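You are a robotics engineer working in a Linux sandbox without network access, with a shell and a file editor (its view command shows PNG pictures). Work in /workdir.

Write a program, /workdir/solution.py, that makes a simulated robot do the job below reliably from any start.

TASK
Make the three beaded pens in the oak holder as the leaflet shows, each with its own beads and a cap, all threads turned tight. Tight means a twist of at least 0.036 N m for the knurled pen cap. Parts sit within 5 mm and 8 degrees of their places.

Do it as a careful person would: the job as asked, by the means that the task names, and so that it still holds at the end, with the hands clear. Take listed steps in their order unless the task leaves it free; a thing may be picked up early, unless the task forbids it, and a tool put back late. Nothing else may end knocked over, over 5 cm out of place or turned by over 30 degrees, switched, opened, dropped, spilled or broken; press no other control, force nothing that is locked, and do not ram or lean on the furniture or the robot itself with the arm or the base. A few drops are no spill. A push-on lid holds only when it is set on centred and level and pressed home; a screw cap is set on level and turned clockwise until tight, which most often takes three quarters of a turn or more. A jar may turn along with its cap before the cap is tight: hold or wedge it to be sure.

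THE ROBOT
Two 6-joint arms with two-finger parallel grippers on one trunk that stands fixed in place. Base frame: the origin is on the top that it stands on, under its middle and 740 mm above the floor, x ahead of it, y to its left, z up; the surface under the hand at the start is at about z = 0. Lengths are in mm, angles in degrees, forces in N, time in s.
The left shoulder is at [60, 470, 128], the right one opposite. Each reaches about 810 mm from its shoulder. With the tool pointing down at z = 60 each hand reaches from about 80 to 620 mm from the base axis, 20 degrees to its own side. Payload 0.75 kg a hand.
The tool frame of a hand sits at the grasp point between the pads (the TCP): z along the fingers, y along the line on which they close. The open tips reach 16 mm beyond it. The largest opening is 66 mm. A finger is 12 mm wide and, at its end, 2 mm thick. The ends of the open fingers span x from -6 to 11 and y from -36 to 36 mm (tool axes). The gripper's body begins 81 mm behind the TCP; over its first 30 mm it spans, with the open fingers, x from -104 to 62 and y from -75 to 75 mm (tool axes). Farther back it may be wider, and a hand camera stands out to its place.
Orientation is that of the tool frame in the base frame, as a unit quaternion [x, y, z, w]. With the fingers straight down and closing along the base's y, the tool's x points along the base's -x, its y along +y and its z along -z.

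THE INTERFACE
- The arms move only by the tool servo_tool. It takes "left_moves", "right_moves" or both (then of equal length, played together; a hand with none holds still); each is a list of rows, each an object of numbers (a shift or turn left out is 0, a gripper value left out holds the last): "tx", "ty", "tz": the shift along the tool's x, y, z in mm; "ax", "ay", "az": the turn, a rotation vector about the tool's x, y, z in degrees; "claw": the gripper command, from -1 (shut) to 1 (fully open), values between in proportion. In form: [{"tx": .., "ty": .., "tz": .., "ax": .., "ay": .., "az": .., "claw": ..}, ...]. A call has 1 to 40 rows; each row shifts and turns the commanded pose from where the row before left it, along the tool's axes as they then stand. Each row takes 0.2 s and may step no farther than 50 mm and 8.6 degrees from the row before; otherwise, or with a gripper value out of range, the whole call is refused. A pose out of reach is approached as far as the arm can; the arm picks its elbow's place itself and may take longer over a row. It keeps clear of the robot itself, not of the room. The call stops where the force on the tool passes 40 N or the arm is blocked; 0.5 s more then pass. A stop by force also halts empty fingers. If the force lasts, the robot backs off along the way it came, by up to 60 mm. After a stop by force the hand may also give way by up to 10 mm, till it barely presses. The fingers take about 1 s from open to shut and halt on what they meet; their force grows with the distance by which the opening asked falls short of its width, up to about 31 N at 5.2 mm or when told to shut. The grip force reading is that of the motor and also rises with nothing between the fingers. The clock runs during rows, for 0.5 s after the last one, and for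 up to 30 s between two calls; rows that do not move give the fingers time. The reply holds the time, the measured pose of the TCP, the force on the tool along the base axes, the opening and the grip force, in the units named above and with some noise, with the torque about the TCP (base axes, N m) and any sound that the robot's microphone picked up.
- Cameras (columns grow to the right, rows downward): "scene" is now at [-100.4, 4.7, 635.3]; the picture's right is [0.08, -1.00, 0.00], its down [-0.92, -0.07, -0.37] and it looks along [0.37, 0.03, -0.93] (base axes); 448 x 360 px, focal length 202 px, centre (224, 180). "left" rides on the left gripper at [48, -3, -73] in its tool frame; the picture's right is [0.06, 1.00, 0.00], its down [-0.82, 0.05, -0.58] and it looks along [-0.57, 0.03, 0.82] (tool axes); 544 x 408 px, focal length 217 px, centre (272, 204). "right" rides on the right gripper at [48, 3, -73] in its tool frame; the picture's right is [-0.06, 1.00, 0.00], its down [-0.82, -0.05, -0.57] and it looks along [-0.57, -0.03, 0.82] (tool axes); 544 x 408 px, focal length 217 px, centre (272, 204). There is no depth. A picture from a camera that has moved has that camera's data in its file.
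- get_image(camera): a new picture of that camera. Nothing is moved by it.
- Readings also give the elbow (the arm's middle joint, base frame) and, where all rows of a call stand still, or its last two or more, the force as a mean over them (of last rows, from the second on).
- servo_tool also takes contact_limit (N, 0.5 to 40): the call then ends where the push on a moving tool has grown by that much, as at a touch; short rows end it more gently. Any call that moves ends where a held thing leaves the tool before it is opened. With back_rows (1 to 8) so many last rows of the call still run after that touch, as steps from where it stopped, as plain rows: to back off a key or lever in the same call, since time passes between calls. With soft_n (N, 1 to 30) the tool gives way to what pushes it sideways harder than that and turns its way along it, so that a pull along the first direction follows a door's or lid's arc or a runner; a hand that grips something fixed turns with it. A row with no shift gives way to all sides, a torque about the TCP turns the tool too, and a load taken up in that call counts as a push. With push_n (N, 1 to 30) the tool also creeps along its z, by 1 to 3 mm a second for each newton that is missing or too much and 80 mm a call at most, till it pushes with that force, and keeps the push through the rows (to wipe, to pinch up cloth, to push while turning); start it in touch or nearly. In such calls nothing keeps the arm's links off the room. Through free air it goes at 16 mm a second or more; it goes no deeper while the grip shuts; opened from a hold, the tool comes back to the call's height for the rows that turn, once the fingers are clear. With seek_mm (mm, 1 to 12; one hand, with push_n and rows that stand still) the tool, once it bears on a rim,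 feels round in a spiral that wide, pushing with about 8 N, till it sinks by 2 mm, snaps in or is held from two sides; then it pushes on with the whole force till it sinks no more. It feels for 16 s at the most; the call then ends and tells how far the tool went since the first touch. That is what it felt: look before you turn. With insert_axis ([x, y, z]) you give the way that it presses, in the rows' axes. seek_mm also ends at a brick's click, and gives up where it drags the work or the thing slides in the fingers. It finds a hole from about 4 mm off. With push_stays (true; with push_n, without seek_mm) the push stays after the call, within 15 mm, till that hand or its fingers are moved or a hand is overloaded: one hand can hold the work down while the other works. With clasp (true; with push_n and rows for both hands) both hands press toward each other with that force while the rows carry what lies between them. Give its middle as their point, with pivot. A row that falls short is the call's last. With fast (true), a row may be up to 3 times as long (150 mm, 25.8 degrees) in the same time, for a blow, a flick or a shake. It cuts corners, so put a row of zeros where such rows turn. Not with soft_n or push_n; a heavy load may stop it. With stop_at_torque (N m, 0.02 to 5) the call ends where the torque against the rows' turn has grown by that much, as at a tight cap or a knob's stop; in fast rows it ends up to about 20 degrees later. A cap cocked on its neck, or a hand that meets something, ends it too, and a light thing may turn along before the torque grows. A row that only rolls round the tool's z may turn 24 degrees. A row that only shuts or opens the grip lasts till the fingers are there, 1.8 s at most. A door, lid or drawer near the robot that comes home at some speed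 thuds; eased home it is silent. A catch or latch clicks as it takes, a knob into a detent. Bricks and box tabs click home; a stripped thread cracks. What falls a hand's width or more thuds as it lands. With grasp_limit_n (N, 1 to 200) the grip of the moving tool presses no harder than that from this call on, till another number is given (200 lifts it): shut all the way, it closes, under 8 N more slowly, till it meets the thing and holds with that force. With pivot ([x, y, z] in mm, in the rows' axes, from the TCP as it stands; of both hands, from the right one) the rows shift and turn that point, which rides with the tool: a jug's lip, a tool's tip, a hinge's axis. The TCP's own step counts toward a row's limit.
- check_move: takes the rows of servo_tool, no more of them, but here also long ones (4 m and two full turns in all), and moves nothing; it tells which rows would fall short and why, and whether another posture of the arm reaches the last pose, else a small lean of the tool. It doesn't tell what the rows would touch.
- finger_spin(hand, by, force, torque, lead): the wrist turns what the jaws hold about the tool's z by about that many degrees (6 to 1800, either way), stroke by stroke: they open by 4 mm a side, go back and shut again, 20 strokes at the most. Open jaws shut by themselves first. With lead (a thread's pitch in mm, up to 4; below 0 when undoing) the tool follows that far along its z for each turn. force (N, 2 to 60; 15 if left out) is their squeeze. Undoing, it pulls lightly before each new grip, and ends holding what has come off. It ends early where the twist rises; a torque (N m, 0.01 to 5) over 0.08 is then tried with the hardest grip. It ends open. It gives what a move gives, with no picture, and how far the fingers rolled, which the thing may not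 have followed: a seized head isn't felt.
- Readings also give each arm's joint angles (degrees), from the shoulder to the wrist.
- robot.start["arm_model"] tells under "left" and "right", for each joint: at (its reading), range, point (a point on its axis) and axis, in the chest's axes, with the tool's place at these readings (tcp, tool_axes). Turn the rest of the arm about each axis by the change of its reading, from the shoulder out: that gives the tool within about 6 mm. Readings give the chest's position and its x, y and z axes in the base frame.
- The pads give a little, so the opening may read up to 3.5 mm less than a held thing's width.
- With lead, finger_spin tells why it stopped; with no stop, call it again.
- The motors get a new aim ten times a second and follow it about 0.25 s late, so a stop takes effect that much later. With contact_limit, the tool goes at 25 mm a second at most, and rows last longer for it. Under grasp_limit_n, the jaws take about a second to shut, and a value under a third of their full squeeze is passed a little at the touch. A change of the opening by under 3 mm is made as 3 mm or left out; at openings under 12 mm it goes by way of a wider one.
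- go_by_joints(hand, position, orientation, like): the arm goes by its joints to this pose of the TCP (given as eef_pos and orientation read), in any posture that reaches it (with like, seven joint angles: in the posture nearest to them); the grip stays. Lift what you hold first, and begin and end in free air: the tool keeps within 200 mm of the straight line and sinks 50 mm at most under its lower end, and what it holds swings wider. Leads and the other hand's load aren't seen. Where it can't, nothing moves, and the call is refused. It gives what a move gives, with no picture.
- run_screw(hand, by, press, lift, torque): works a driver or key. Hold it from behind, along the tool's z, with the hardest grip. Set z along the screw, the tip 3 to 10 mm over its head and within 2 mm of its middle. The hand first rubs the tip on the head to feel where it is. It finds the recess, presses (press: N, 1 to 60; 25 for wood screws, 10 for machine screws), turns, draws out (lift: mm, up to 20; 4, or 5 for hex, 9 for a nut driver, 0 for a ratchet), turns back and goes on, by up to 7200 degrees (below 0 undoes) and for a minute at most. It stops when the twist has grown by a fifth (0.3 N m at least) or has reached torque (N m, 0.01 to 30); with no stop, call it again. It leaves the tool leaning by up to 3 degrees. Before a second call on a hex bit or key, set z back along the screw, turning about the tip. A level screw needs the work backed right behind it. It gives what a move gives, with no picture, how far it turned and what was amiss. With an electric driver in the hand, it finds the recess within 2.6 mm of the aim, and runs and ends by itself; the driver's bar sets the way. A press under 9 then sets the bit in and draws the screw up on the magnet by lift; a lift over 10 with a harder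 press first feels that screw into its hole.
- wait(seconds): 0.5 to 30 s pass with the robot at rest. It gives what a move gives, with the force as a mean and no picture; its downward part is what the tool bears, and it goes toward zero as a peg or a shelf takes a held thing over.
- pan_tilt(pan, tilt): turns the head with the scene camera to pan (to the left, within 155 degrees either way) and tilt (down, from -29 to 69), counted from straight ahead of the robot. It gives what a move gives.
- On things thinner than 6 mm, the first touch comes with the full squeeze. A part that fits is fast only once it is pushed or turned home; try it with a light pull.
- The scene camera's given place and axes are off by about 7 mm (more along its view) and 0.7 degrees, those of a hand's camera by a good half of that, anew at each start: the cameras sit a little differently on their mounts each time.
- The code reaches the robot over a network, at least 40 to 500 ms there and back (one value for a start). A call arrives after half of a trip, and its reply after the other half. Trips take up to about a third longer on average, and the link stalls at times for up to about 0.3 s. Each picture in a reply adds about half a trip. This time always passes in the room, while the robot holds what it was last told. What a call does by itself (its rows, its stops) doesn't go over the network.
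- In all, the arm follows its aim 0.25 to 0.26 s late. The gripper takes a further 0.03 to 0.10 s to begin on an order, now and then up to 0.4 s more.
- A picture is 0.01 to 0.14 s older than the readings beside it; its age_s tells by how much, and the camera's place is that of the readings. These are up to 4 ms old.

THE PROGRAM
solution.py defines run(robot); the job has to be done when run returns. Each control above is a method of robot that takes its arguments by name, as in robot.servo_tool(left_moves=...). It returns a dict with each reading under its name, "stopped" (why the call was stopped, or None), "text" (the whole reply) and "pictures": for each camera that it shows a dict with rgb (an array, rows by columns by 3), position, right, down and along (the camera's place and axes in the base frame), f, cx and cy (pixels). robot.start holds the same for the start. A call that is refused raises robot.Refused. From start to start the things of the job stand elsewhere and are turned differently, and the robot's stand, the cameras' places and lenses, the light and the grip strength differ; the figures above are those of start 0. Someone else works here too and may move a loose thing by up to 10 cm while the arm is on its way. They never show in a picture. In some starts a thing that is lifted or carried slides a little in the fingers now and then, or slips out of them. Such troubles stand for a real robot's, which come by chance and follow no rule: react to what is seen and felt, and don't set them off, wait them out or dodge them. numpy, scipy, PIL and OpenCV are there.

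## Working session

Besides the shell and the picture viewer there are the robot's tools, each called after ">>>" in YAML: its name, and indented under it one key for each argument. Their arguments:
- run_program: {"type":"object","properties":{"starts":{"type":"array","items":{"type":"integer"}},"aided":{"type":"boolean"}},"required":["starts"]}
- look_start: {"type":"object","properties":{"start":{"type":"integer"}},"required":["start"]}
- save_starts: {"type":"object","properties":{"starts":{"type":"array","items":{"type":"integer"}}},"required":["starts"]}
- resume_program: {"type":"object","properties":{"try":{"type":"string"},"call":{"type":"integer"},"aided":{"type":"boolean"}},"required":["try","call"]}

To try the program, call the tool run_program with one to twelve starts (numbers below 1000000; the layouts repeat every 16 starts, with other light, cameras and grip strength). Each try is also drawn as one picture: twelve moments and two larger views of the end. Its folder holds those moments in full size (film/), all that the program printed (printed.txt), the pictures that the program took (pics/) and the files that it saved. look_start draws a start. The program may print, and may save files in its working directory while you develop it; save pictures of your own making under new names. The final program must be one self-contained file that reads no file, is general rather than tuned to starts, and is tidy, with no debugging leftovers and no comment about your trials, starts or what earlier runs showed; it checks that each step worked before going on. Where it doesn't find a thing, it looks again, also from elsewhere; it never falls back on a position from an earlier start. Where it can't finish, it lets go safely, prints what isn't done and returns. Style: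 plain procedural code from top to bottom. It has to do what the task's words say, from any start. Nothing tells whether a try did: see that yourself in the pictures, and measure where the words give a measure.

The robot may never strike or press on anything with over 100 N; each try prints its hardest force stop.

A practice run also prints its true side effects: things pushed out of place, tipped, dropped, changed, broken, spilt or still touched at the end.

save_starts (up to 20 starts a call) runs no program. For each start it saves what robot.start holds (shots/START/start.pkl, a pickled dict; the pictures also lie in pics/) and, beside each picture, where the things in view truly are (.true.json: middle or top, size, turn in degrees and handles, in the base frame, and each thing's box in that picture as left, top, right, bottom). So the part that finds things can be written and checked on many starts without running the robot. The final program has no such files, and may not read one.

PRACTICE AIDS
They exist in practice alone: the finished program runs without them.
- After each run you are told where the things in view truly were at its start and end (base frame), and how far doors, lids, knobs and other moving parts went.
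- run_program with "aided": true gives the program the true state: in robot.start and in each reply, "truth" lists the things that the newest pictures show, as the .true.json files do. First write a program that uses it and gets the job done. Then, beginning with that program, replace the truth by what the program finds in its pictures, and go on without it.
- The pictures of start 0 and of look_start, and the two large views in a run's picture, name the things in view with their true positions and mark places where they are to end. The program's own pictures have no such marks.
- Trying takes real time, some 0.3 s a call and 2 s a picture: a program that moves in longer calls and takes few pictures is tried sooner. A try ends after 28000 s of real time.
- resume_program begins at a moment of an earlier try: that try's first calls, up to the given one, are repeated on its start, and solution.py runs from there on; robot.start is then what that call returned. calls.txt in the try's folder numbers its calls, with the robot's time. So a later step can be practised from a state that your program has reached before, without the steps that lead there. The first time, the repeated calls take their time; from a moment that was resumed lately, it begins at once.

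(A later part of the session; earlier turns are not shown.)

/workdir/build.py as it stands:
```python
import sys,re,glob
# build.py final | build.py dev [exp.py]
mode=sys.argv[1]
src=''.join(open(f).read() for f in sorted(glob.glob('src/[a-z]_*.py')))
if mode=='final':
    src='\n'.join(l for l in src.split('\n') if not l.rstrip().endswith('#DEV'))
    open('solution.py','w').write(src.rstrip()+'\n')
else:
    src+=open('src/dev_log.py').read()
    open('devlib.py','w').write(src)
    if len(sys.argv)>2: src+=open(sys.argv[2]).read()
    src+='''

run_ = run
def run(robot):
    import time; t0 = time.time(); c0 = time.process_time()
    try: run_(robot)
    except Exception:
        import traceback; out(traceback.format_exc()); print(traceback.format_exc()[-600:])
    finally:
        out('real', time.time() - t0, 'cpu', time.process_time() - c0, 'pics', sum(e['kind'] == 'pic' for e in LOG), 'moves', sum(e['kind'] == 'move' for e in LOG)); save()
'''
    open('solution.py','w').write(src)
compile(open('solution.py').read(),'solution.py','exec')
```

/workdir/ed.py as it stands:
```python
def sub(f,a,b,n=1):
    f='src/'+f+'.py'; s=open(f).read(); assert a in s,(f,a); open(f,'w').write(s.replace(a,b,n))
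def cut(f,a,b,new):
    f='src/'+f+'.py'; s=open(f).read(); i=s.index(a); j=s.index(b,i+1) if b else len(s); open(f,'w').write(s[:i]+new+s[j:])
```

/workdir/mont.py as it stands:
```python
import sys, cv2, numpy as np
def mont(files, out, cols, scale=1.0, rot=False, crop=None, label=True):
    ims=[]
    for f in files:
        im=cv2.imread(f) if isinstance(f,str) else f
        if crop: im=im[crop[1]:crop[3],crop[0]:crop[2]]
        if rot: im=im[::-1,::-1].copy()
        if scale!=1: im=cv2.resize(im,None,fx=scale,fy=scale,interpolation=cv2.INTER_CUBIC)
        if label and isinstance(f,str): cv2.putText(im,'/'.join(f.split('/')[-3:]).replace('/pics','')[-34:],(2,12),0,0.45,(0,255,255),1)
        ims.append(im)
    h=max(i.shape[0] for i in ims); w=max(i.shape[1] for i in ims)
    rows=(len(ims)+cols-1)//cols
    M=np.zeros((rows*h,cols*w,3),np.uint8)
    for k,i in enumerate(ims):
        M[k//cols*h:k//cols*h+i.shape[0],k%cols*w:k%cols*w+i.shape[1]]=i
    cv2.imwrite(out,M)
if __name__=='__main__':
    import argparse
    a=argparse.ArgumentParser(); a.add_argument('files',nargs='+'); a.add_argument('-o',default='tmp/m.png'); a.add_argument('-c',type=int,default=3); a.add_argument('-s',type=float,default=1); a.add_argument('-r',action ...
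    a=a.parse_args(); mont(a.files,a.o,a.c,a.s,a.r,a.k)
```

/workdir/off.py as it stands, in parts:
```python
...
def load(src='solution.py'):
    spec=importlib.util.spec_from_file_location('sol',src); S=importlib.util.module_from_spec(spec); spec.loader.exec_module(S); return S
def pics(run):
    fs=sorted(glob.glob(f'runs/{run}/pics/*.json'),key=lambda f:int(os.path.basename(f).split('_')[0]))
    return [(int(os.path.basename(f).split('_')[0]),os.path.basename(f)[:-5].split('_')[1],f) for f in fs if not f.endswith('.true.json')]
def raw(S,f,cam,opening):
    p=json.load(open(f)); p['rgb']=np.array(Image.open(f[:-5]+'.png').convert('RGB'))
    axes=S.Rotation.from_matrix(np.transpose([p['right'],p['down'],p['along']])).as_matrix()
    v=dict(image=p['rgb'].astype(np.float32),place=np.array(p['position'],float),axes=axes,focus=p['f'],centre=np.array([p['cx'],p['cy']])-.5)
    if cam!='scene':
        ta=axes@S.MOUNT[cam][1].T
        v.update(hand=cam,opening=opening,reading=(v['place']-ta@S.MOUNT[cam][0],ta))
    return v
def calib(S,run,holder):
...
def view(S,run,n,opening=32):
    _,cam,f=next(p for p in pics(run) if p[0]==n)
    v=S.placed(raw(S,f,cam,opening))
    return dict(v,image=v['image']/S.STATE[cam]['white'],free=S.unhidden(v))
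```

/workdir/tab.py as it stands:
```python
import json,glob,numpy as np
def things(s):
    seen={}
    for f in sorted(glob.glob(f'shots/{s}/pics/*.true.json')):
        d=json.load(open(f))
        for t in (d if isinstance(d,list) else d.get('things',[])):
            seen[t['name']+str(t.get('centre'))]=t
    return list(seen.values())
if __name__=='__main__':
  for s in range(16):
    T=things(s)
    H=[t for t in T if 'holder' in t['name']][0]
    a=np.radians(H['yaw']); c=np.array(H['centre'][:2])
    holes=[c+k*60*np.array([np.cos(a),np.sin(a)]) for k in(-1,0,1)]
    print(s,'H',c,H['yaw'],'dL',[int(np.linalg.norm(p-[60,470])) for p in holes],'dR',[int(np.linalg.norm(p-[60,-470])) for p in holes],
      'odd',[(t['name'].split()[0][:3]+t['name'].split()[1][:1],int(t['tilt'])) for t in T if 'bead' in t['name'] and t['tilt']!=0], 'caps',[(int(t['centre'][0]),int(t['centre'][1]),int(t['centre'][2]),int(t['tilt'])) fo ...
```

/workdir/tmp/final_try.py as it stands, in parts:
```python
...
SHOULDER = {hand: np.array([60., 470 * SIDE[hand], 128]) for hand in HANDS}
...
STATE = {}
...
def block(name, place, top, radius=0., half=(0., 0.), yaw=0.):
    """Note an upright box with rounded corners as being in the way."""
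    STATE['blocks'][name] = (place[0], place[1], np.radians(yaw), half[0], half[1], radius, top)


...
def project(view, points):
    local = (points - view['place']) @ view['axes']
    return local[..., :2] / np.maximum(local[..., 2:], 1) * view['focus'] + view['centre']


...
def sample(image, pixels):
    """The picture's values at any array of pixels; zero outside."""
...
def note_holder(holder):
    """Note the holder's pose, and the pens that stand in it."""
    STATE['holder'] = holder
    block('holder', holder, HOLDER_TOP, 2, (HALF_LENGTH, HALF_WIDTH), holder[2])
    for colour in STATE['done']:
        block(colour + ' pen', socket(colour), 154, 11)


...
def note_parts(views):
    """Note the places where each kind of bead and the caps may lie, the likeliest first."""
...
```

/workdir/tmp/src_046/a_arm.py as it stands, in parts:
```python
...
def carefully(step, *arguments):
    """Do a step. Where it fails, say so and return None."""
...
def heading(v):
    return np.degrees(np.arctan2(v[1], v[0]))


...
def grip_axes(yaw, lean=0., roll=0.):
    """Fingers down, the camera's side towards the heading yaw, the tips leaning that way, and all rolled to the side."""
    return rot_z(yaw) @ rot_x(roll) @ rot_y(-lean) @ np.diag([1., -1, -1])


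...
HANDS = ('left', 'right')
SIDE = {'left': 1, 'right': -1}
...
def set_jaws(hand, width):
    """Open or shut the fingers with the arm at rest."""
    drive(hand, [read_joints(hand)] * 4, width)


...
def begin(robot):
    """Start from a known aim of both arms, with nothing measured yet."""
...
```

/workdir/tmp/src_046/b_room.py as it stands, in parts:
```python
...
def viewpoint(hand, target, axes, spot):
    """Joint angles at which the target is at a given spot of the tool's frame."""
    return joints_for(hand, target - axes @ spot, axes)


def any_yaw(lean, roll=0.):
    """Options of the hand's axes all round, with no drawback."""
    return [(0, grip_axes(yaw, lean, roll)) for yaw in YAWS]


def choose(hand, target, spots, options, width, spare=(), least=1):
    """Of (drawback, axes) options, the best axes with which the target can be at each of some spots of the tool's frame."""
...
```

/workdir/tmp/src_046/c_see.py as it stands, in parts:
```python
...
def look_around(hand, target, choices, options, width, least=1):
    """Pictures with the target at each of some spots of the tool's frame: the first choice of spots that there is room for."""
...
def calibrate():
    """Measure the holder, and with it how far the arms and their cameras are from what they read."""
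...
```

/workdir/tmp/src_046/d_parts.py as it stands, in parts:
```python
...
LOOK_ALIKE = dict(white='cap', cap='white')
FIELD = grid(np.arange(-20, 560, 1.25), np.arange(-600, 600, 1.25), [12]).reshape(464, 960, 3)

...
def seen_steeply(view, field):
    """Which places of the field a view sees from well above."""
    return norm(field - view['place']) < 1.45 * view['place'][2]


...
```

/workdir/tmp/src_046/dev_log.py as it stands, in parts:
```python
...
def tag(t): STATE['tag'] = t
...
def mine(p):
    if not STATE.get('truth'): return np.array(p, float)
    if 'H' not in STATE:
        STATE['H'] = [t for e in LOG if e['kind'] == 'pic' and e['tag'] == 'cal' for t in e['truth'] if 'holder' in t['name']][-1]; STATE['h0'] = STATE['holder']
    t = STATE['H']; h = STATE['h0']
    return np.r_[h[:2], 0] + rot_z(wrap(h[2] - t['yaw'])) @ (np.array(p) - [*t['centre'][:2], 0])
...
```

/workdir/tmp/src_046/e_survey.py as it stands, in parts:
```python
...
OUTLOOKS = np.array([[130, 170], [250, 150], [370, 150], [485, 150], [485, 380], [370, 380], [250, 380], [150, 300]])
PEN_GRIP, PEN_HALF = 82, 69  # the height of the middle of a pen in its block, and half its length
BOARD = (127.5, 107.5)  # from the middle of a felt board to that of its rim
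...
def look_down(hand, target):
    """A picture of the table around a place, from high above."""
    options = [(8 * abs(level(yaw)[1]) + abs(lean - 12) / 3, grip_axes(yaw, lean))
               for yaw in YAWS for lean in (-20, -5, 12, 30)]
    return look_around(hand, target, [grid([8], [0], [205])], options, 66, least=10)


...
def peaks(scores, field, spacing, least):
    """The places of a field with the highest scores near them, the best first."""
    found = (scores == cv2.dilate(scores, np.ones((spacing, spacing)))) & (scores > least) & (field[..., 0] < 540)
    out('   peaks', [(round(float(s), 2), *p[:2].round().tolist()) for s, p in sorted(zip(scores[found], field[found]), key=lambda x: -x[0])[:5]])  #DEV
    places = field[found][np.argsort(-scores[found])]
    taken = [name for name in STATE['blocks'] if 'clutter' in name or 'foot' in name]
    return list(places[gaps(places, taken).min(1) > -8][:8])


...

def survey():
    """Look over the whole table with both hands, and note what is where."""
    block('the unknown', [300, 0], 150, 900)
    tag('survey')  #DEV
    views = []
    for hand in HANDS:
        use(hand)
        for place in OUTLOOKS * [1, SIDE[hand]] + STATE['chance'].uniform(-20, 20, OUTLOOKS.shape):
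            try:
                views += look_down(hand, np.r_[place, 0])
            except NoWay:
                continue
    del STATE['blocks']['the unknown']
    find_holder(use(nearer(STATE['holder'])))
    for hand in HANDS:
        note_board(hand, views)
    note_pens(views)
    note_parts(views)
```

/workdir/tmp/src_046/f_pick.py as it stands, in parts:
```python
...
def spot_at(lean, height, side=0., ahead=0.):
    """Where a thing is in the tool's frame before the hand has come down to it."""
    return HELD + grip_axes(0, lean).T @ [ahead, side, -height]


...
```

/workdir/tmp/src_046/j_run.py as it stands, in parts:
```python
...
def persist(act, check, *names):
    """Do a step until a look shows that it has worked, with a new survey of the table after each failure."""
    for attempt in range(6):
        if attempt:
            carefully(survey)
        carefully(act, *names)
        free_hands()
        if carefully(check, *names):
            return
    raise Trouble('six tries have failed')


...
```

View /workdir/runs/047_start87/film.png

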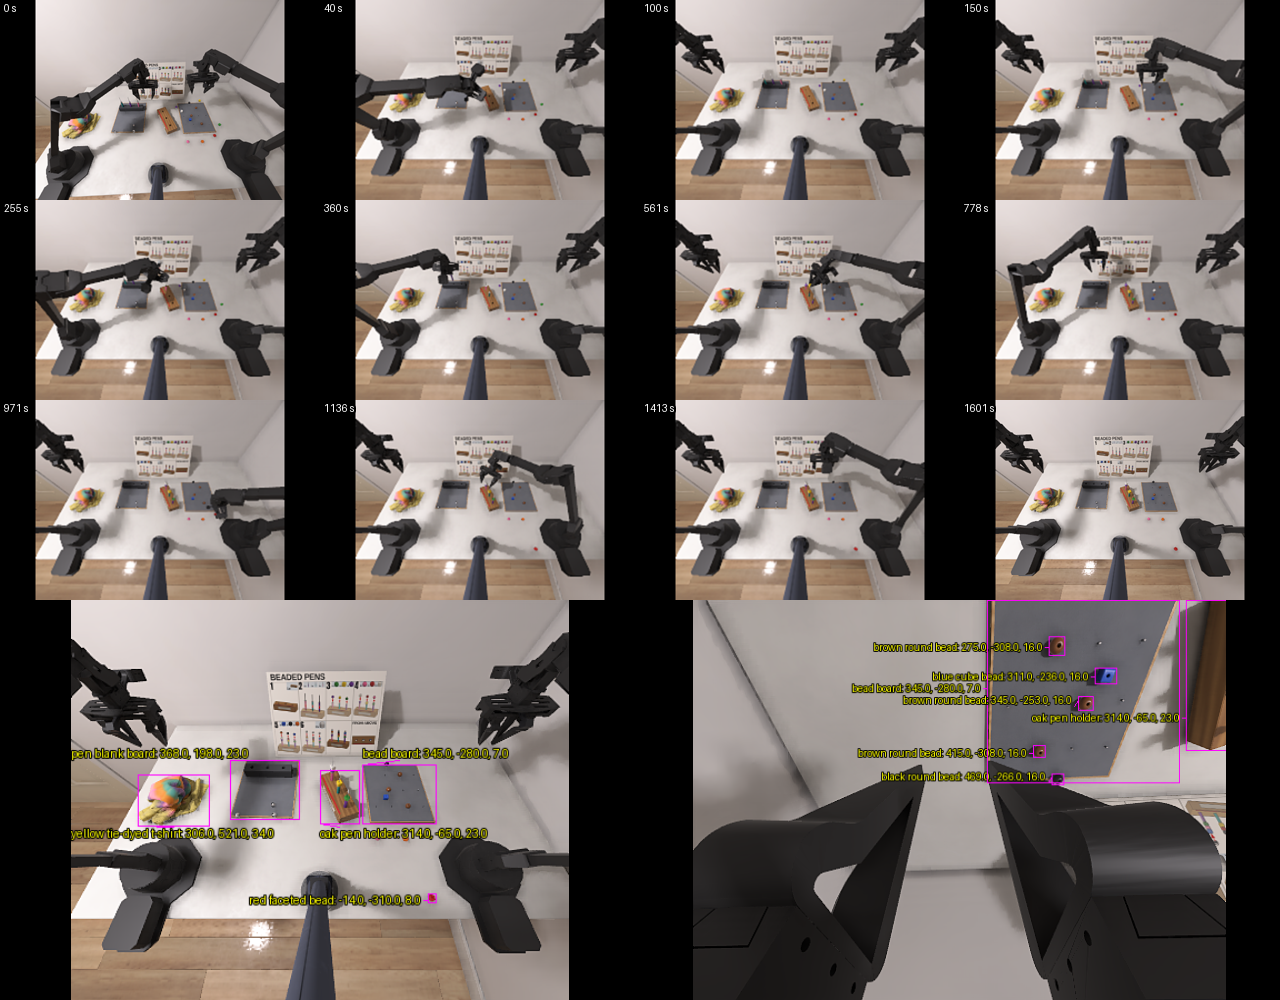

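```bash
cd /workdir
sed -n '/^def overview/,$p' src/c_see.py; sed -n '/^def note_holder/,/^def finger_edges/p' src/c_see.py
```

```text
def overview():
    """A picture of the whole table from the head."""
    order('pan_tilt', pan=0., tilt=58.)
    view = take('scene')
    return dict(view, image=view['image'] / whitest([view['image']]), free=unhidden(view))


def note_clutter(scene):
    """Keep clear of any large coloured thing on the table but the holder."""
    image = scene['image']
    ground = at_height(scene, grid(np.arange(image.shape[0]), np.arange(image.shape[1]))[:, ::-1], 15).reshape(image.shape)
    coloured = (np.ptp(image, axis=2) > .3 * image.max(2) + .03) & (np.abs(ground[..., :2] - [270, 0]) < [230, 700]).all(2)
    labels, count = ndimage.label(ndimage.binary_opening(ndimage.binary_closing(coloured), iterations=3))
    for label in range(1, count + 1):
        place, size, yaw = cv2.minAreaRect(ground[labels == label][:, :2].astype(np.float32))
        if min(size) > 50 and norm(place - STATE['holder'][:2]) > 90:
            block('clutter %d' % label, place, 95, 20, np.divide(size, 2) - 20, yaw)


def calibrate():
    """Measure the holder, and with it how far the arms and their cameras are from what they read."""
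    block('head pole', [0, 0], 700, 65)
    block('the unknown', [300, 0], 150, 900)
    for hand in HANDS:
        block(hand + ' shoulder', SHOULDER[hand], 190, 114)
        block(hand + ' foot', SHOULDER[hand], 190, 104)
        park(hand, 66)
    for _ in range(3):
        scene = overview()
        holder = spot_holder(scene, [330, 0], 210, np.arange(0, 180, 5))
        out('scene holder', holder, tshow('holder'))  #DEV
        views = []
        for hand in HANDS:
            for q in calibration_postures(hand, np.array([*holder[:2], 30]), 9):
                travel(hand, q)
                views.append(take(hand))
            park(hand)
        holder, rest, count = adjust(views, holder)
        out('adjust', holder, rest, count, *[STATE[h][k] for h in HANDS for k in ('zero', 'shift', 'eye', 'spread')])  #DEV
        if rest < 1 and count > 80:
            note_holder(holder)
            note_clutter(scene)
            return
    raise Trouble('the holder could not be measured')


def note_holder(holder):
    """Note the holder's pose, and the pens that stand in it."""
    STATE['holder'] = holder
    block('holder', holder, HOLDER_TOP, 2, (HALF_LENGTH, HALF_WIDTH), holder[2])
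    for colour in STATE['done']:
        block(colour + ' pen', socket(colour), 154, 11)


def socket(colour):
    """The place on the table under the holder's hole for a pen."""
    x, y, yaw = STATE['holder']
    return np.array([x, y, 0]) + PITCH * (list(DESIGN).index(colour) - 1) * level(yaw)


def find_holder(hand):
    """Measure the holder anew from where all of it is in view, until two measurements agree."""
    spot, last = np.array([0, 0, 185]), STATE['holder']
    tag('holder')  #DEV
    for _ in range(4):
        target = np.array([*last[:2], 20])
        options = [(10 * abs(level(yaw - last[2])[0]) + abs(lean - 10) / 4, grip_axes(yaw, lean))
                   for yaw in YAWS for lean in (-5, 10, 25)]
        view = look_at(hand, target, choose(hand, target, [spot], options, opening(hand)), spot)
        holder, agreeing = fit_holder([view], spot_holder(view, last, 130, last[2] + np.arange(-60, 61, 5)))
        out('find holder', holder - last, agreeing)  #DEV
        if agreeing > 45:
            note_holder(holder)
            if norm(holder - last) < 2.5:
                return
            last = holder
    raise Trouble('the holder was not found')


# ---------------------------------------------------------------- calibration

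def finger_edges(width):
```

```bash
cd /workdir && sed -i 's/np.arange(-20, 560, 1.25), np.arange(-600, 600, 1.25), \[12\]).reshape(464, 960, 3)/np.arange(-80, 560, 1.25), np.arange(-600, 600, 1.25), [12]).reshape(512, 960, 3)/' src/d_parts.py && python build.py final && cp solution.py tmp/final_try.py && cp tmp/final_046.py solution.py && cat > t89.py <<'E'
import off,numpy as np,sys,cv2,json,glob
np.set_printoptions(precision=0,suppress=True,linewidth=200)
S=off.load('tmp/final_try.py')
run='047_start87'
off.calib(S,run,[314,-65,-160]); S.note_holder(S.STATE['holder'])
S.block('head pole',[0,0],700,65)
for hand in S.HANDS:
    S.block(hand+' shoulder',S.SHOULDER[hand],190,114); S.block(hand+' foot',S.SHOULDER[hand],190,104); S.STATE[hand]['pins']=np.zeros((0,3))
P=[p for p in off.pics(run) if p[0]>0 and p[1]!='scene']
vs=[off.view(S,run,n,66) for n,_,_ in P[-24:]]
vs=[v for v in vs if v['place'][2]>200]
print(len(vs),[v['place'] for v in vs])
tot=np.zeros(S.FIELD.shape,np.float32); cnt=np.zeros(S.FIELD.shape[:2],np.float32)
for v in vs:
    px=S.project(v,S.FIELD); w=S.sample(v['free'],px)*S.seen_steeply(v,S.FIELD)
    tot+=S.sample(v['image'],px)*w[...,None]; cnt+=w
cv2.imwrite('tmp/m.png',(np.clip(tot/(cnt[...,None]+1e-3),0,1)*255).astype(np.uint8)[::-1,::-1,::-1])
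S.note_parts(vs); print({k:[p[:2] for p in v[:3]] for k,v in S.STATE['parts'].items()})
# table's rear edge from the head's pictures
for r in sorted(glob.glob('runs/04[67]_*'))[::3]:
    n,cam,f=[p for p in off.pics(r[5:]) if p[1]=='scene'][1]
    v=off.raw(S,f,cam,0); xs=np.arange(-200,60.); o=[]
    for y in (-200,200):
        c=S.sample(v['image'],S.project(v,np.c_[xs,0*xs+y,0*xs])); sat=np.ptp(c,axis=1)/c.max(1); o.append(xs[np.argmin(np.gradient(sat))])
    print(r,o,end='; ')
E
python t89.py
```

```text
calib [ 316.  -67. -160.] 0.47 128
21 [array([ 306., -113.,  268.]), array([154., 179., 285.]), array([279., 162., 286.]), array([352., 151., 286.]), array([468., 152., 285.]), array([466., 374., 285.]), array([403., 374., 286.]), array([273., 396., 285.]), array([181., 309., 286.]), array([ 125., -182.,  283.]), array([ 247., -143.,  286.]), array([ 380., -147.,  286.]), array([ 477., -168.,  284.]), array([ 469., -389.,  287.]), array([ 398., -386.,  286.]), array([ 278., -356.,  285.]), array([ 173., -300.,  287.]), array([320., -60., 285.]), array([284., -48., 268.]), array([278., -87., 267.]), array([ 307., -113.,  268.])]
{'purple': [array([368., 555.]), array([308., 489.]), array([345., 499.])], 'pink': [array([ 164., -188.]), array([354., 539.]), array([349., 558.])], 'black': [array([ 472., -271.]), array([24.,  6.]), array([ 112., -551.])], 'brown': [array([ 418., -312.]), array([ 348., -256.]), array([ 276., -311.])], 'white': [array([236., 154.]), array([280., 162.]), array([ 351., -139.])], 'yellow': [array([246., 489.])], 'blue': [array([ 314., -239.])], 'orange': [array([ 162., -281.]), array([392., 526.]), array([255., 504.])], 'red': [array([371., -48.]), array([355., 525.]), array([246., 508.])], 'green': [array([250., -86.])], 'cap': [array([281.,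 162.]), array([239., 154.]), array([ 269., -160.])]}
runs/046_start71 [np.float64(-200.0), np.float64(-200.0)]; runs/046_start75 [np.float64(-200.0), np.float64(-200.0)]; runs/046_start78 [np.float64(-61.0), np.float64(-59.0)]; runs/046_start81 [np.float64(-200.0), np.float64(-200.0)]; runs/047_start83 [np.float64(-122.0), np.float64(-122.0)]; runs/047_start87 [np.float64(-69.0), np.float64(-69.0)]; runs/047_start90 [np.float64(-200.0), np.float64(-200.0)]; runs/047_start93 [np.float64(-200.0), np.float64(-200.0)]; /workdir/t89.py:24: RuntimeWarning: invalid value encountered in divide
  c=S.sample(v['image'],S.project(v,np.c_[xs,0*xs+y,0*xs])); sat=np.ptp(c,axis=1)/c.max(1); o.append(xs[np.argmin(np.gradient(sat))])
```

View /workdir/tmp/m.png

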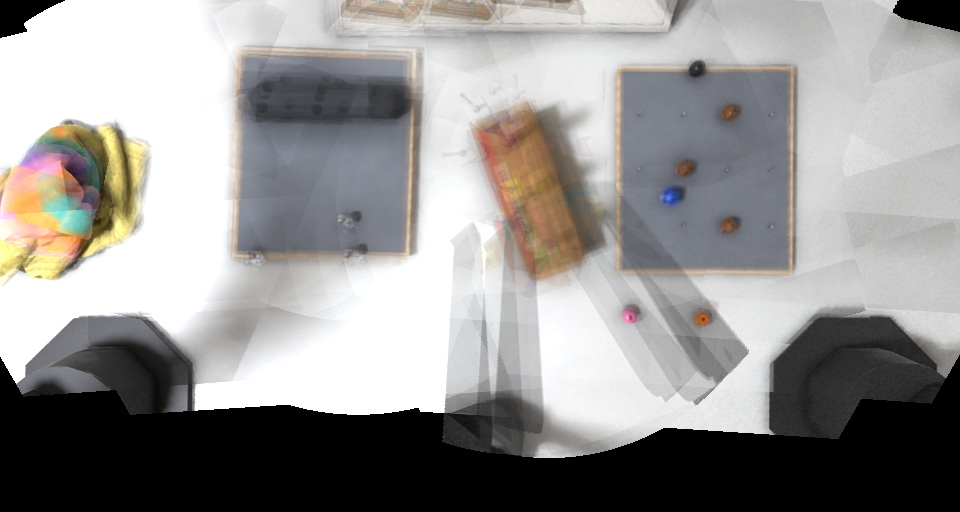

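```bash
cd /workdir && python - <<'E'
from ed import sub
sub('e_survey',"PEN_GRIP, PEN_HALF =","REAR_OUTLOOKS = np.array([[20, 190], [-10, 270]])  # beside the head's pole, where a dropped part may roll\nPEN_GRIP, PEN_HALF =")
sub('e_survey','''def survey():
    """Look over the whole table with both hands, and note what is where."""''','''def survey(outlooks):
    """Look over the table with both hands, each from above some places on its side, and note what is where."""''')
sub('e_survey',"OUTLOOKS * [1, SIDE[hand]] + STATE['chance'].uniform(-20, 20, OUTLOOKS.shape)","outlooks * [1, SIDE[hand]] + STATE['chance'].uniform(-20, 20, outlooks.shape)")
sub('e_survey',"if 'clutter' in name or 'foot' in name]","if 'clutter' in name or 'foot' in name or 'pole' in name]")
sub('j_run',"carefully(survey)","carefully(survey, np.r_[OUTLOOKS, REAR_OUTLOOKS])")
sub('j_run',"        survey()\n","        survey(OUTLOOKS)\n")
sub('j_run',"with a new survey of the table after each failure","with a new and wider survey of the table after each failure")
E
python build.py dev exp.py && cat > t90.py <<'E'
import numpy as np, devlib as L
np.set_printoptions(precision=0,suppress=True,linewidth=200)
L.out=lambda *a:None
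L.STATE.update(blocks={},chance=np.random.default_rng(0))
L.block('head pole',[0,0],700,65)
for h in L.HANDS:
    L.STATE[h]=dict(zero=np.zeros(6),shift=np.zeros(3),load=np.zeros((0,3)))
    L.block(h+' shoulder',L.SHOULDER[h],190,114); L.block(h+' foot',L.SHOULDER[h],190,104)
L.read_joints=lambda h:np.array([50,10,90,0,80,0.])
L.look_at=lambda hand,target,axes,spot,width=None:(L.viewpoint(hand,target,axes,spot),L.heading(axes[:,0]),target-axes@spot)
L.block('the unknown',[300,0],150,900)
for p in L.REAR_OUTLOOKS:
    for d in ([0,0],[20,20],[-20,20],[20,-20],[-20,-20]):
        try: print(p+d,L.look_down('right',np.r_[(p+d)*[1,-1],0]))
        except L.NoWay: print(p+d,'no way')
del L.STATE['blocks']['the unknown']
for x in (60,20,-15,-50):
    row=''
    for y in range(-80,-381,-30):
        near=np.array([x,y,8.])
        choices = [[L.spot_at(L.LEAN, height, side) for side in (-apart, apart, 0)] for height, apart in ((32, 30), (32, 12), (75, 12))]
        options = [(abs(lean - L.LEAN), L.grip_axes(yaw, lean)) for yaw in L.YAWS for lean in (L.LEAN, 38, 10, -10)]
        try: L.look_around('right',near,choices,options,66); a='V'
        except L.NoWay: a='-'
        try: L.choose('right',near,[L.HELD,L.HELD+[-8,0,25]],L.any_yaw(29),32); b='G'
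        except L.NoWay: b='-'
        row+=a+b+' '
    print(x,row)
E
python t90.py; grep -n "get_image" runs/047_start87/calls.txt | awk '$2>930 && $2<1010' | head -30; cat exp_head.py | head -30
```

```text
[ 20 190] [(array([114.,  -6., 104., -10.,  89., -55.]), np.float64(-10.000000000000004), array([ -30., -181.,  199.]))]
[ 40 210] [(array([113., -14., 111., -11.,  87., -66.]), np.float64(0.0), array([ -10., -210.,  199.]))]
[  0 210] [(array([120., -11., 108., -10.,  89., -59.]), np.float64(0.0), array([ -50., -210.,  199.]))]
[ 40 170] [(array([110.,  -7., 104., -11.,  87., -68.]), np.float64(0.0), array([ -10., -170.,  199.]))]
[  0 170] [(array([117.,  -4., 101., -11.,  88., -62.]), np.float64(0.0), array([ -50., -170.,  199.]))]
[-10 270] [(array([129., -19., 116.,  -9.,  91., -50.]), np.float64(0.0), array([ -60., -270.,  199.]))]
[ 10 290] [(array([123., -20., 117.,  -7.,  93., -37.]), np.float64(-19.999999999999993), array([ -37., -273.,  199.]))]
[-30 290] [(array([135., -19., 116.,  -8.,  92., -44.]), np.float64(0.0), array([ -80., -290.,  199.]))]
[ 10 250] [(array([123., -18., 115., -10.,  89., -56.]), np.float64(0.0), array([ -40., -250.,  199.]))]
[-30 250] [(array([130., -14., 111.,  -9.,  90., -50.]), np.float64(0.0), array([ -80., -250.,  199.]))]
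60 VG VG VG VG VG VG VG VG VG V- -- 
20 VG VG VG VG VG VG VG VG VG VG -- 
-15 VG VG VG VG VG VG VG VG VG VG V- 
-50 VG VG VG VG VG VG VG VG VG VG VG 
478:478 948.3 s get_image
480:480 950.2 s get_image
482:482 952.1 s get_image
485:485 959.6 s get_image
487:487 962.1 s get_image
489:489 964.0 s get_image
491:491 971.6 s get_image
494:494 986.1 s get_image
497:497 997.6 s get_image
def go(hand, place, axes, width=None, line=False, step=15, **kw):
    arm = STATE[hand]
    q = joints_for(hand, np.array(place, float), axes) + arm['lead']
    return follow(hand, straight(hand, arm['aim'], q, step) if line else by_joints(hand, arm['aim'], q), width, **kw)
def grip(hand, width, n=5, **kw):
    follow(hand, [STATE[hand]['aim']] * n, width, **kw)
def approach(hand, place, axes, tries=4, tol=.5):
    arm = STATE[hand]; place = np.array(place, float)
    q = joints_for(hand, place, axes)
    pre = joints_for(hand, place + 14 * UP, axes) + [1., 0, 0, 0, 0, 0]
    es = []
    for k in range(tries):
        a, b = pre + arm['lead'], q + arm['lead']
        follow(hand, straight(hand, arm['aim'], a, 20) + [a] + straight(hand, a, b, 6))
        e = pose(hand)[0] - place; es.append(e)
        if norm(e[:2]) < tol and abs(e[2]) < 1: break
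        arm['lead'] = arm['lead'] + (q - read_joints(hand) if k == 0 else q - joints_for(hand, place + e, axes))
    out('approach', *es, arm['lead'])
RUN_UP = np.array([1.5, -2, -1.5, 1.5, 1.5, 1.5])
SLACK = np.array([.2, -.55, -.35, .15, .15, .15])
def settle(hand, place, axes, tol=.45, tries=8):
    arm = STATE[hand]; place = np.array(place, float)
    q = joints_for(hand, place, axes); es = []
    aim = q + arm['lead']
    for k in range(tries):
        follow(hand, by_joints(hand, arm['aim'], aim + RUN_UP) + [aim + RUN_UP, aim + RUN_UP / 2, aim])
        e = pose(hand)[0] - place; es.append(e)
        if norm(e[:2]) < tol and abs(e[2]) < 1.2: break
        aim = aim + (q - joints_for(hand, place + e, axes)) * (1 if norm(e) > 1.5 else .5)
    arm['lead'] = aim - q
```

```bash
cd /workdir && sed -n 490,512p runs/047_start87/calls.txt | tr '\n' ';'; cat > exp3.py <<'E'


def run(robot):
    begin(robot)
    for hand in HANDS: set_jaws(hand, 66)
    tag('cal'); calibrate(); mine([0, 0, 0])
    STATE['done'] = dict(pink=['purple', 'white'], teal=['yellow'], purple=['green'])
    note_holder(STATE['holder'])
    survey(OUTLOOKS)
    persist(put_on, is_on, 'teal', 'red')
    print('red is on')
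    for hand in HANDS: carefully(park, hand)
E
python build.py dev exp3.py; grep -n "STATE\['done'\]" src/h_thread.py
```

```text
490 971.3 s servo_tool;491 971.6 s get_image;492 980.6 s servo_tool;493 985.8 s servo_tool;494 986.1 s get_image;495 995.4 s servo_tool;496 997.2 s servo_tool;497 997.6 s get_image;498 999.8 s servo_tool;499 1001.8 s servo_tool;500 1003.8 s servo_tool;501 1005.5 s servo_tool;502 1006.9 s servo_tool;503 1009.9 s servo_tool;504 1010.9 s go_by_joints;505 1012.5 s servo_tool;506 1013.9 s servo_tool;507 1017.8 s servo_tool;508 1018.1 s get_image;509 1020.3 s servo_tool;510 1020.5 s get_image;511 1022.1 s servo_tool;512 1022.4 s get_image;41:    beads = STATE['done'][colour]
137:    part = on_rod(inspect(colour), colour, kind, len(STATE['done'][colour]))
140:        STATE['done'][colour].append(kind)
```

>>> resume_program:
  try: "runs/047_start87"
  call: 506
  aided: true

```text
start 87: the program ran to its end; ended at 1444 s after 209 calls; force stops 0; side effects: none; picture: runs/048_start87/film.png
truly, at the start (base frame, mm): oak pen holder middle [314.0, -65.0, 23.0], turned -160.0 degrees; pink pen blank middle [426.0, 136.0, 82.0], turned -92.0 degrees; purple round bead middle [437.0, -156.0, 8.0], turned -58.0 degrees; white cube bead middle [387.0, -188.0, 16.0], turned -24.0 degrees; teal pen blank middle [430.0, 256.0, 82.0], turned -92.0 degrees; yellow cube bead middle [495.0, -361.0, 8.0], turned 74.0 degrees; black round bead middle [469.0, -266.0, 16.0], turned -173.0 degrees; purple pen blank middle [428.0, 196.0, 82.0], turned -92.0 degrees; green faceted bead middle [268.0, -433.0, 8.0], turned -63.0 degrees; blue cube bead middle [311.0, -236.0, 16.0], turned 174.0 degrees; knurled pen cap middle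 [241.0, 156.0, 16.0], turned -106.0 degrees; knurled pen cap middle [282.0, 164.0, 16.0], turned -141.0 degrees; knurled pen cap middle [241.0, 281.0, 16.0], turned 69.0 degrees; brown round bead middle [345.0, -252.0, 16.0], turned -90.0 degrees; pen blank board middle [368.0, 198.0, 23.0], turned -92.0 degrees; bead board middle [345.0, -280.0, 7.0], turned -90.0 degrees
truly, at the end (base frame, mm): oak pen holder middle [314.0, -65.0, 23.0], turned -160.0 degrees; black round bead middle [469.0, -266.0, 16.0], turned -173.0 degrees; blue cube bead middle [311.0, -236.0, 16.0], turned 174.0 degrees; yellow tie-dyed t-shirt middle [306.0, 521.0, 34.0], its own corners (two of the hem, then the upper outer ends) [[385.0, 529.0, 2.0], [314.0, 518.0, 1.0], [257.0, 619.0, 1.0], [360.0, 445.0, 1.0]], the middle of its top edge [218.0, 545.0, 8.0], 20% lying open; brown round bead middle [275.0, -308.0, 16.0], turned -90.0 degrees; brown round bead middle [415.0, -308.0, 16.0], turned -90.0 degrees; bead board middle [345.0, -280.0, 7.0], turned -90.0 degrees; brown round bead middle [345.0, -253.0, 16.0], turned -90.0 degrees; pen blank board middle [368.0, 198.0, 23.0], turned -92.0 degrees
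no red part was found
red is on
```

```bash
cd /workdir && python build.py final && grep -nE "\bout\(|tag\(|log_|DEV|truth|pickle" solution.py; awk 'length>130' solution.py; wc -l solution.py; diff solution.py tmp/final_046.py; cat runs/048_start87/out.txt 2>/dev/null | tail -30; ls runs | tail -5
```

```text
1762 solution.py
810c810
< FIELD = grid(np.arange(-80, 560, 1.25), np.arange(-600, 600, 1.25), [12]).reshape(512, 960, 3)
---
> FIELD = grid(np.arange(-20, 560, 1.25), np.arange(-600, 600, 1.25), [12]).reshape(464, 960, 3)
1006d1005
< REAR_OUTLOOKS = np.array([[20, 190], [-10, 270]])  # beside the head's pole, where a dropped part may roll
1040c1039
<     taken = [name for name in STATE['blocks'] if 'clutter' in name or 'foot' in name or 'pole' in name]
---
>     taken = [name for name in STATE['blocks'] if 'clutter' in name or 'foot' in name]
1129,1130c1128,1129
< def survey(outlooks):
<     """Look over the table with both hands, each from above some places on its side, and note what is where."""
---
> def survey():
>     """Look over the whole table with both hands, and note what is where."""
1135c1134
<         for place in outlooks * [1, SIDE[hand]] + STATE['chance'].uniform(-20, 20, outlooks.shape):
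---
>         for place in OUTLOOKS * [1, SIDE[hand]] + STATE['chance'].uniform(-20, 20, OUTLOOKS.shape):
1732c1731
<     """Do a step until a look shows that it has worked, with a new and wider survey of the table after each failure."""
---
>     """Do a step until a look shows that it has worked, with a new survey of the table after each failure."""
1735c1734
<             carefully(survey, np.r_[OUTLOOKS, REAR_OUTLOOKS])
---
>             carefully(survey)
1752c1751
<         survey(OUTLOOKS)
---
>         survey()
1364.0 found white
1364.0    peaks [(0.49, 238.0, 155.0), (0.49, 406.0, -62.0), (0.37, 279.0, 165.0), (0.36, 235.0, 279.0), (0.34, 378.0, -15.0)]
1364.0 found yellow
1364.0    peaks [(0.32, 246.0, 491.0)]
1364.0 found blue
1364.0    peaks [(0.77, 315.0, -239.0)]
1364.0 found orange
1364.0    peaks [(0.85, 161.0, -279.0), (0.42, 394.0, 526.0), (0.34, 334.0, 511.0), (0.27, 265.0, 502.0), (0.25, 294.0, 484.0)]
1364.0 found red
1364.0    peaks [(0.88, -12.0, -311.0), (0.38, 248.0, 506.0), (0.33, 359.0, 520.0), (0.25, 269.0, 531.0)]
1364.0 found green
1364.0    peaks [(0.29, 258.0, -71.0)]
1364.0 found cap
1364.0    peaks [(0.68, 280.0, 164.0), (0.61, 239.0, 155.0), (0.49, 408.0, -62.0), (0.43, 235.0, 279.0), (0.39, 384.0, 12.0)]
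1387.3 examine red [ -11.6  -311.75    7.  ] clear 1.07 colour 1.0 [0. 0. 1.] 0.55 [0. 0. 1.] ('err', array([ 1.07, -1.59, -1.  ]), 0)
1387.3    on table -1.0
1389.9 hover [-0.1  0.2  0. ] 0.97 1.0 grip [  0.  238.2  29. ]
1392.4 arrive 1 [ 0.09  0.88 -0.41]
1394.0 grip faceted 16.2 height -0.62
1408.7    rod terms [0.85 0.7  0.18]
1408.7 top bead [ 0.9 -1.1 98. ] 0.91 1.0 rod [  1.3  -1.9 140.7] 1.74 ('err', array([ 0.88, -0.79, 66.7 ]), 1)
1408.7    in hand 0.3 1.82
1423.8 arrive 7 [-0.01  0.64 -1.9 ]
1425.2    dip 8 7.83 [ 0.55  1.64 -7.83]
1426.6    dip 12 11.58 [  0.02   1.51 -11.58]
1428.0    dip 16 18.11 [ -0.36   0.77 -18.11]
1428.0 peck red yaw 109.05 lean 28.95 centre 137.47
1428.0      truth [('teal pen blank', [314.0, -65.0, 74.0], -19.0, 1)] ('err', array([ 0.39, -0.52,  0.47]), 2)
1437.8 THREADED red 0.83 1.0 [  0.2  -1.7 114. ] ('err', array([-0.22,  0.41,  0.  ]), 1)
1444.0 real 233.13 cpu 29.42 pics 83 moves 107
047_start92
047_start93
047_start94
047_start95
048_start87
```

```bash
cd /workdir && cat t88.py
```

```text
"""the latest hand picture that shows each pen well, after its last strokes"""
import sys,glob,os,json,cv2,numpy as np
from mont import mont
H={86:(371,-6,61),76:(327,54,-23),71:(313,-67,-159),72:(283,47,-174),73:(283,-86,26),75:(300,72,-58),77:(384,60,-36),78:(261,50,-45),79:(403,32,-10),80:(285,-17,-176),81:(347,14,55),82:(271,-32,177)}
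ims=[]
for s,(x,y,a) in H.items():
    run=f'runs/046_start{s}'
    T=[float(l.split()[1]) for l in open(run+'/calls.txt') if 'get_image' in l]
    F=sorted(glob.glob(run+'/pics/*.png'),key=lambda f:(int(os.path.basename(f).split('_')[0]),f))
    F=[f for f in F if int(os.path.basename(f).split('_')[0])>0]
    I=[i for i in range(1,len(T)) if T[i]-T[i-1]>70]
    I=I[:2]+I[-1:]
    for k,i in enumerate(I):
        p=np.array([x+60*(k-1)*np.cos(np.radians(a)),y+60*(k-1)*np.sin(np.radians(a)),120])
        j=i+1
        c=json.load(open(F[j][:-4]+'.json')); d=p-c['position']
        u,v=c['cx']+c['f']*(d@c['right'])/(d@c['along']),c['cy']+c['f']*(d@c['down'])/(d@c['along'])
        im=cv2.getRectSubPix(cv2.imread(F[j]),(130,130),(float(u),float(v)))[::-1,::-1]
        im=cv2.resize(im,None,fx=2,fy=2,interpolation=cv2.INTER_CUBIC).copy()
        cv2.putText(im,f'{s} {["pink","teal","purple"][k]} {T[j]:.0f}',(2,12),0,.45,(0,255,255)); ims.append(im)
mont(ims,'tmp/m.png',6)
```

```bash
cd /workdir && cp solution.py tmp/final_049.py && rm -rf tmp/src_049 && cp -r src tmp/src_049 && ls runs/048_start87 && cat runs/048_start87/printed.txt | tail -5; python -m pyflakes solution.py 2>&1 | head; python mock.py 3 2>&1 | tail -5; cmp solution.py tmp/final_049.py
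```

```text
calls.txt
film
film.png
log.pkl
out.txt
pics
printed.txt
solution.py
no red part was found
red is on
python3.13: No module named pyflakes
    L.STATE['felt']=np.c_[L.FIELD[::4,::4].reshape(-1,3),np.ones(116*240)]
                    ~~~~~^^^^^^^^^^^^^^^^^^^^^^^^^^^^^^^^^^^^^^^^^^^^^^^^^
    res = self.concatenate(tuple(objs), axis=axis)
ValueError: all the input array dimensions except for the concatenation axis must match exactly, but along dimension 0, the array at index 0 has size 30720 and the array at index 1 has size 27840
```

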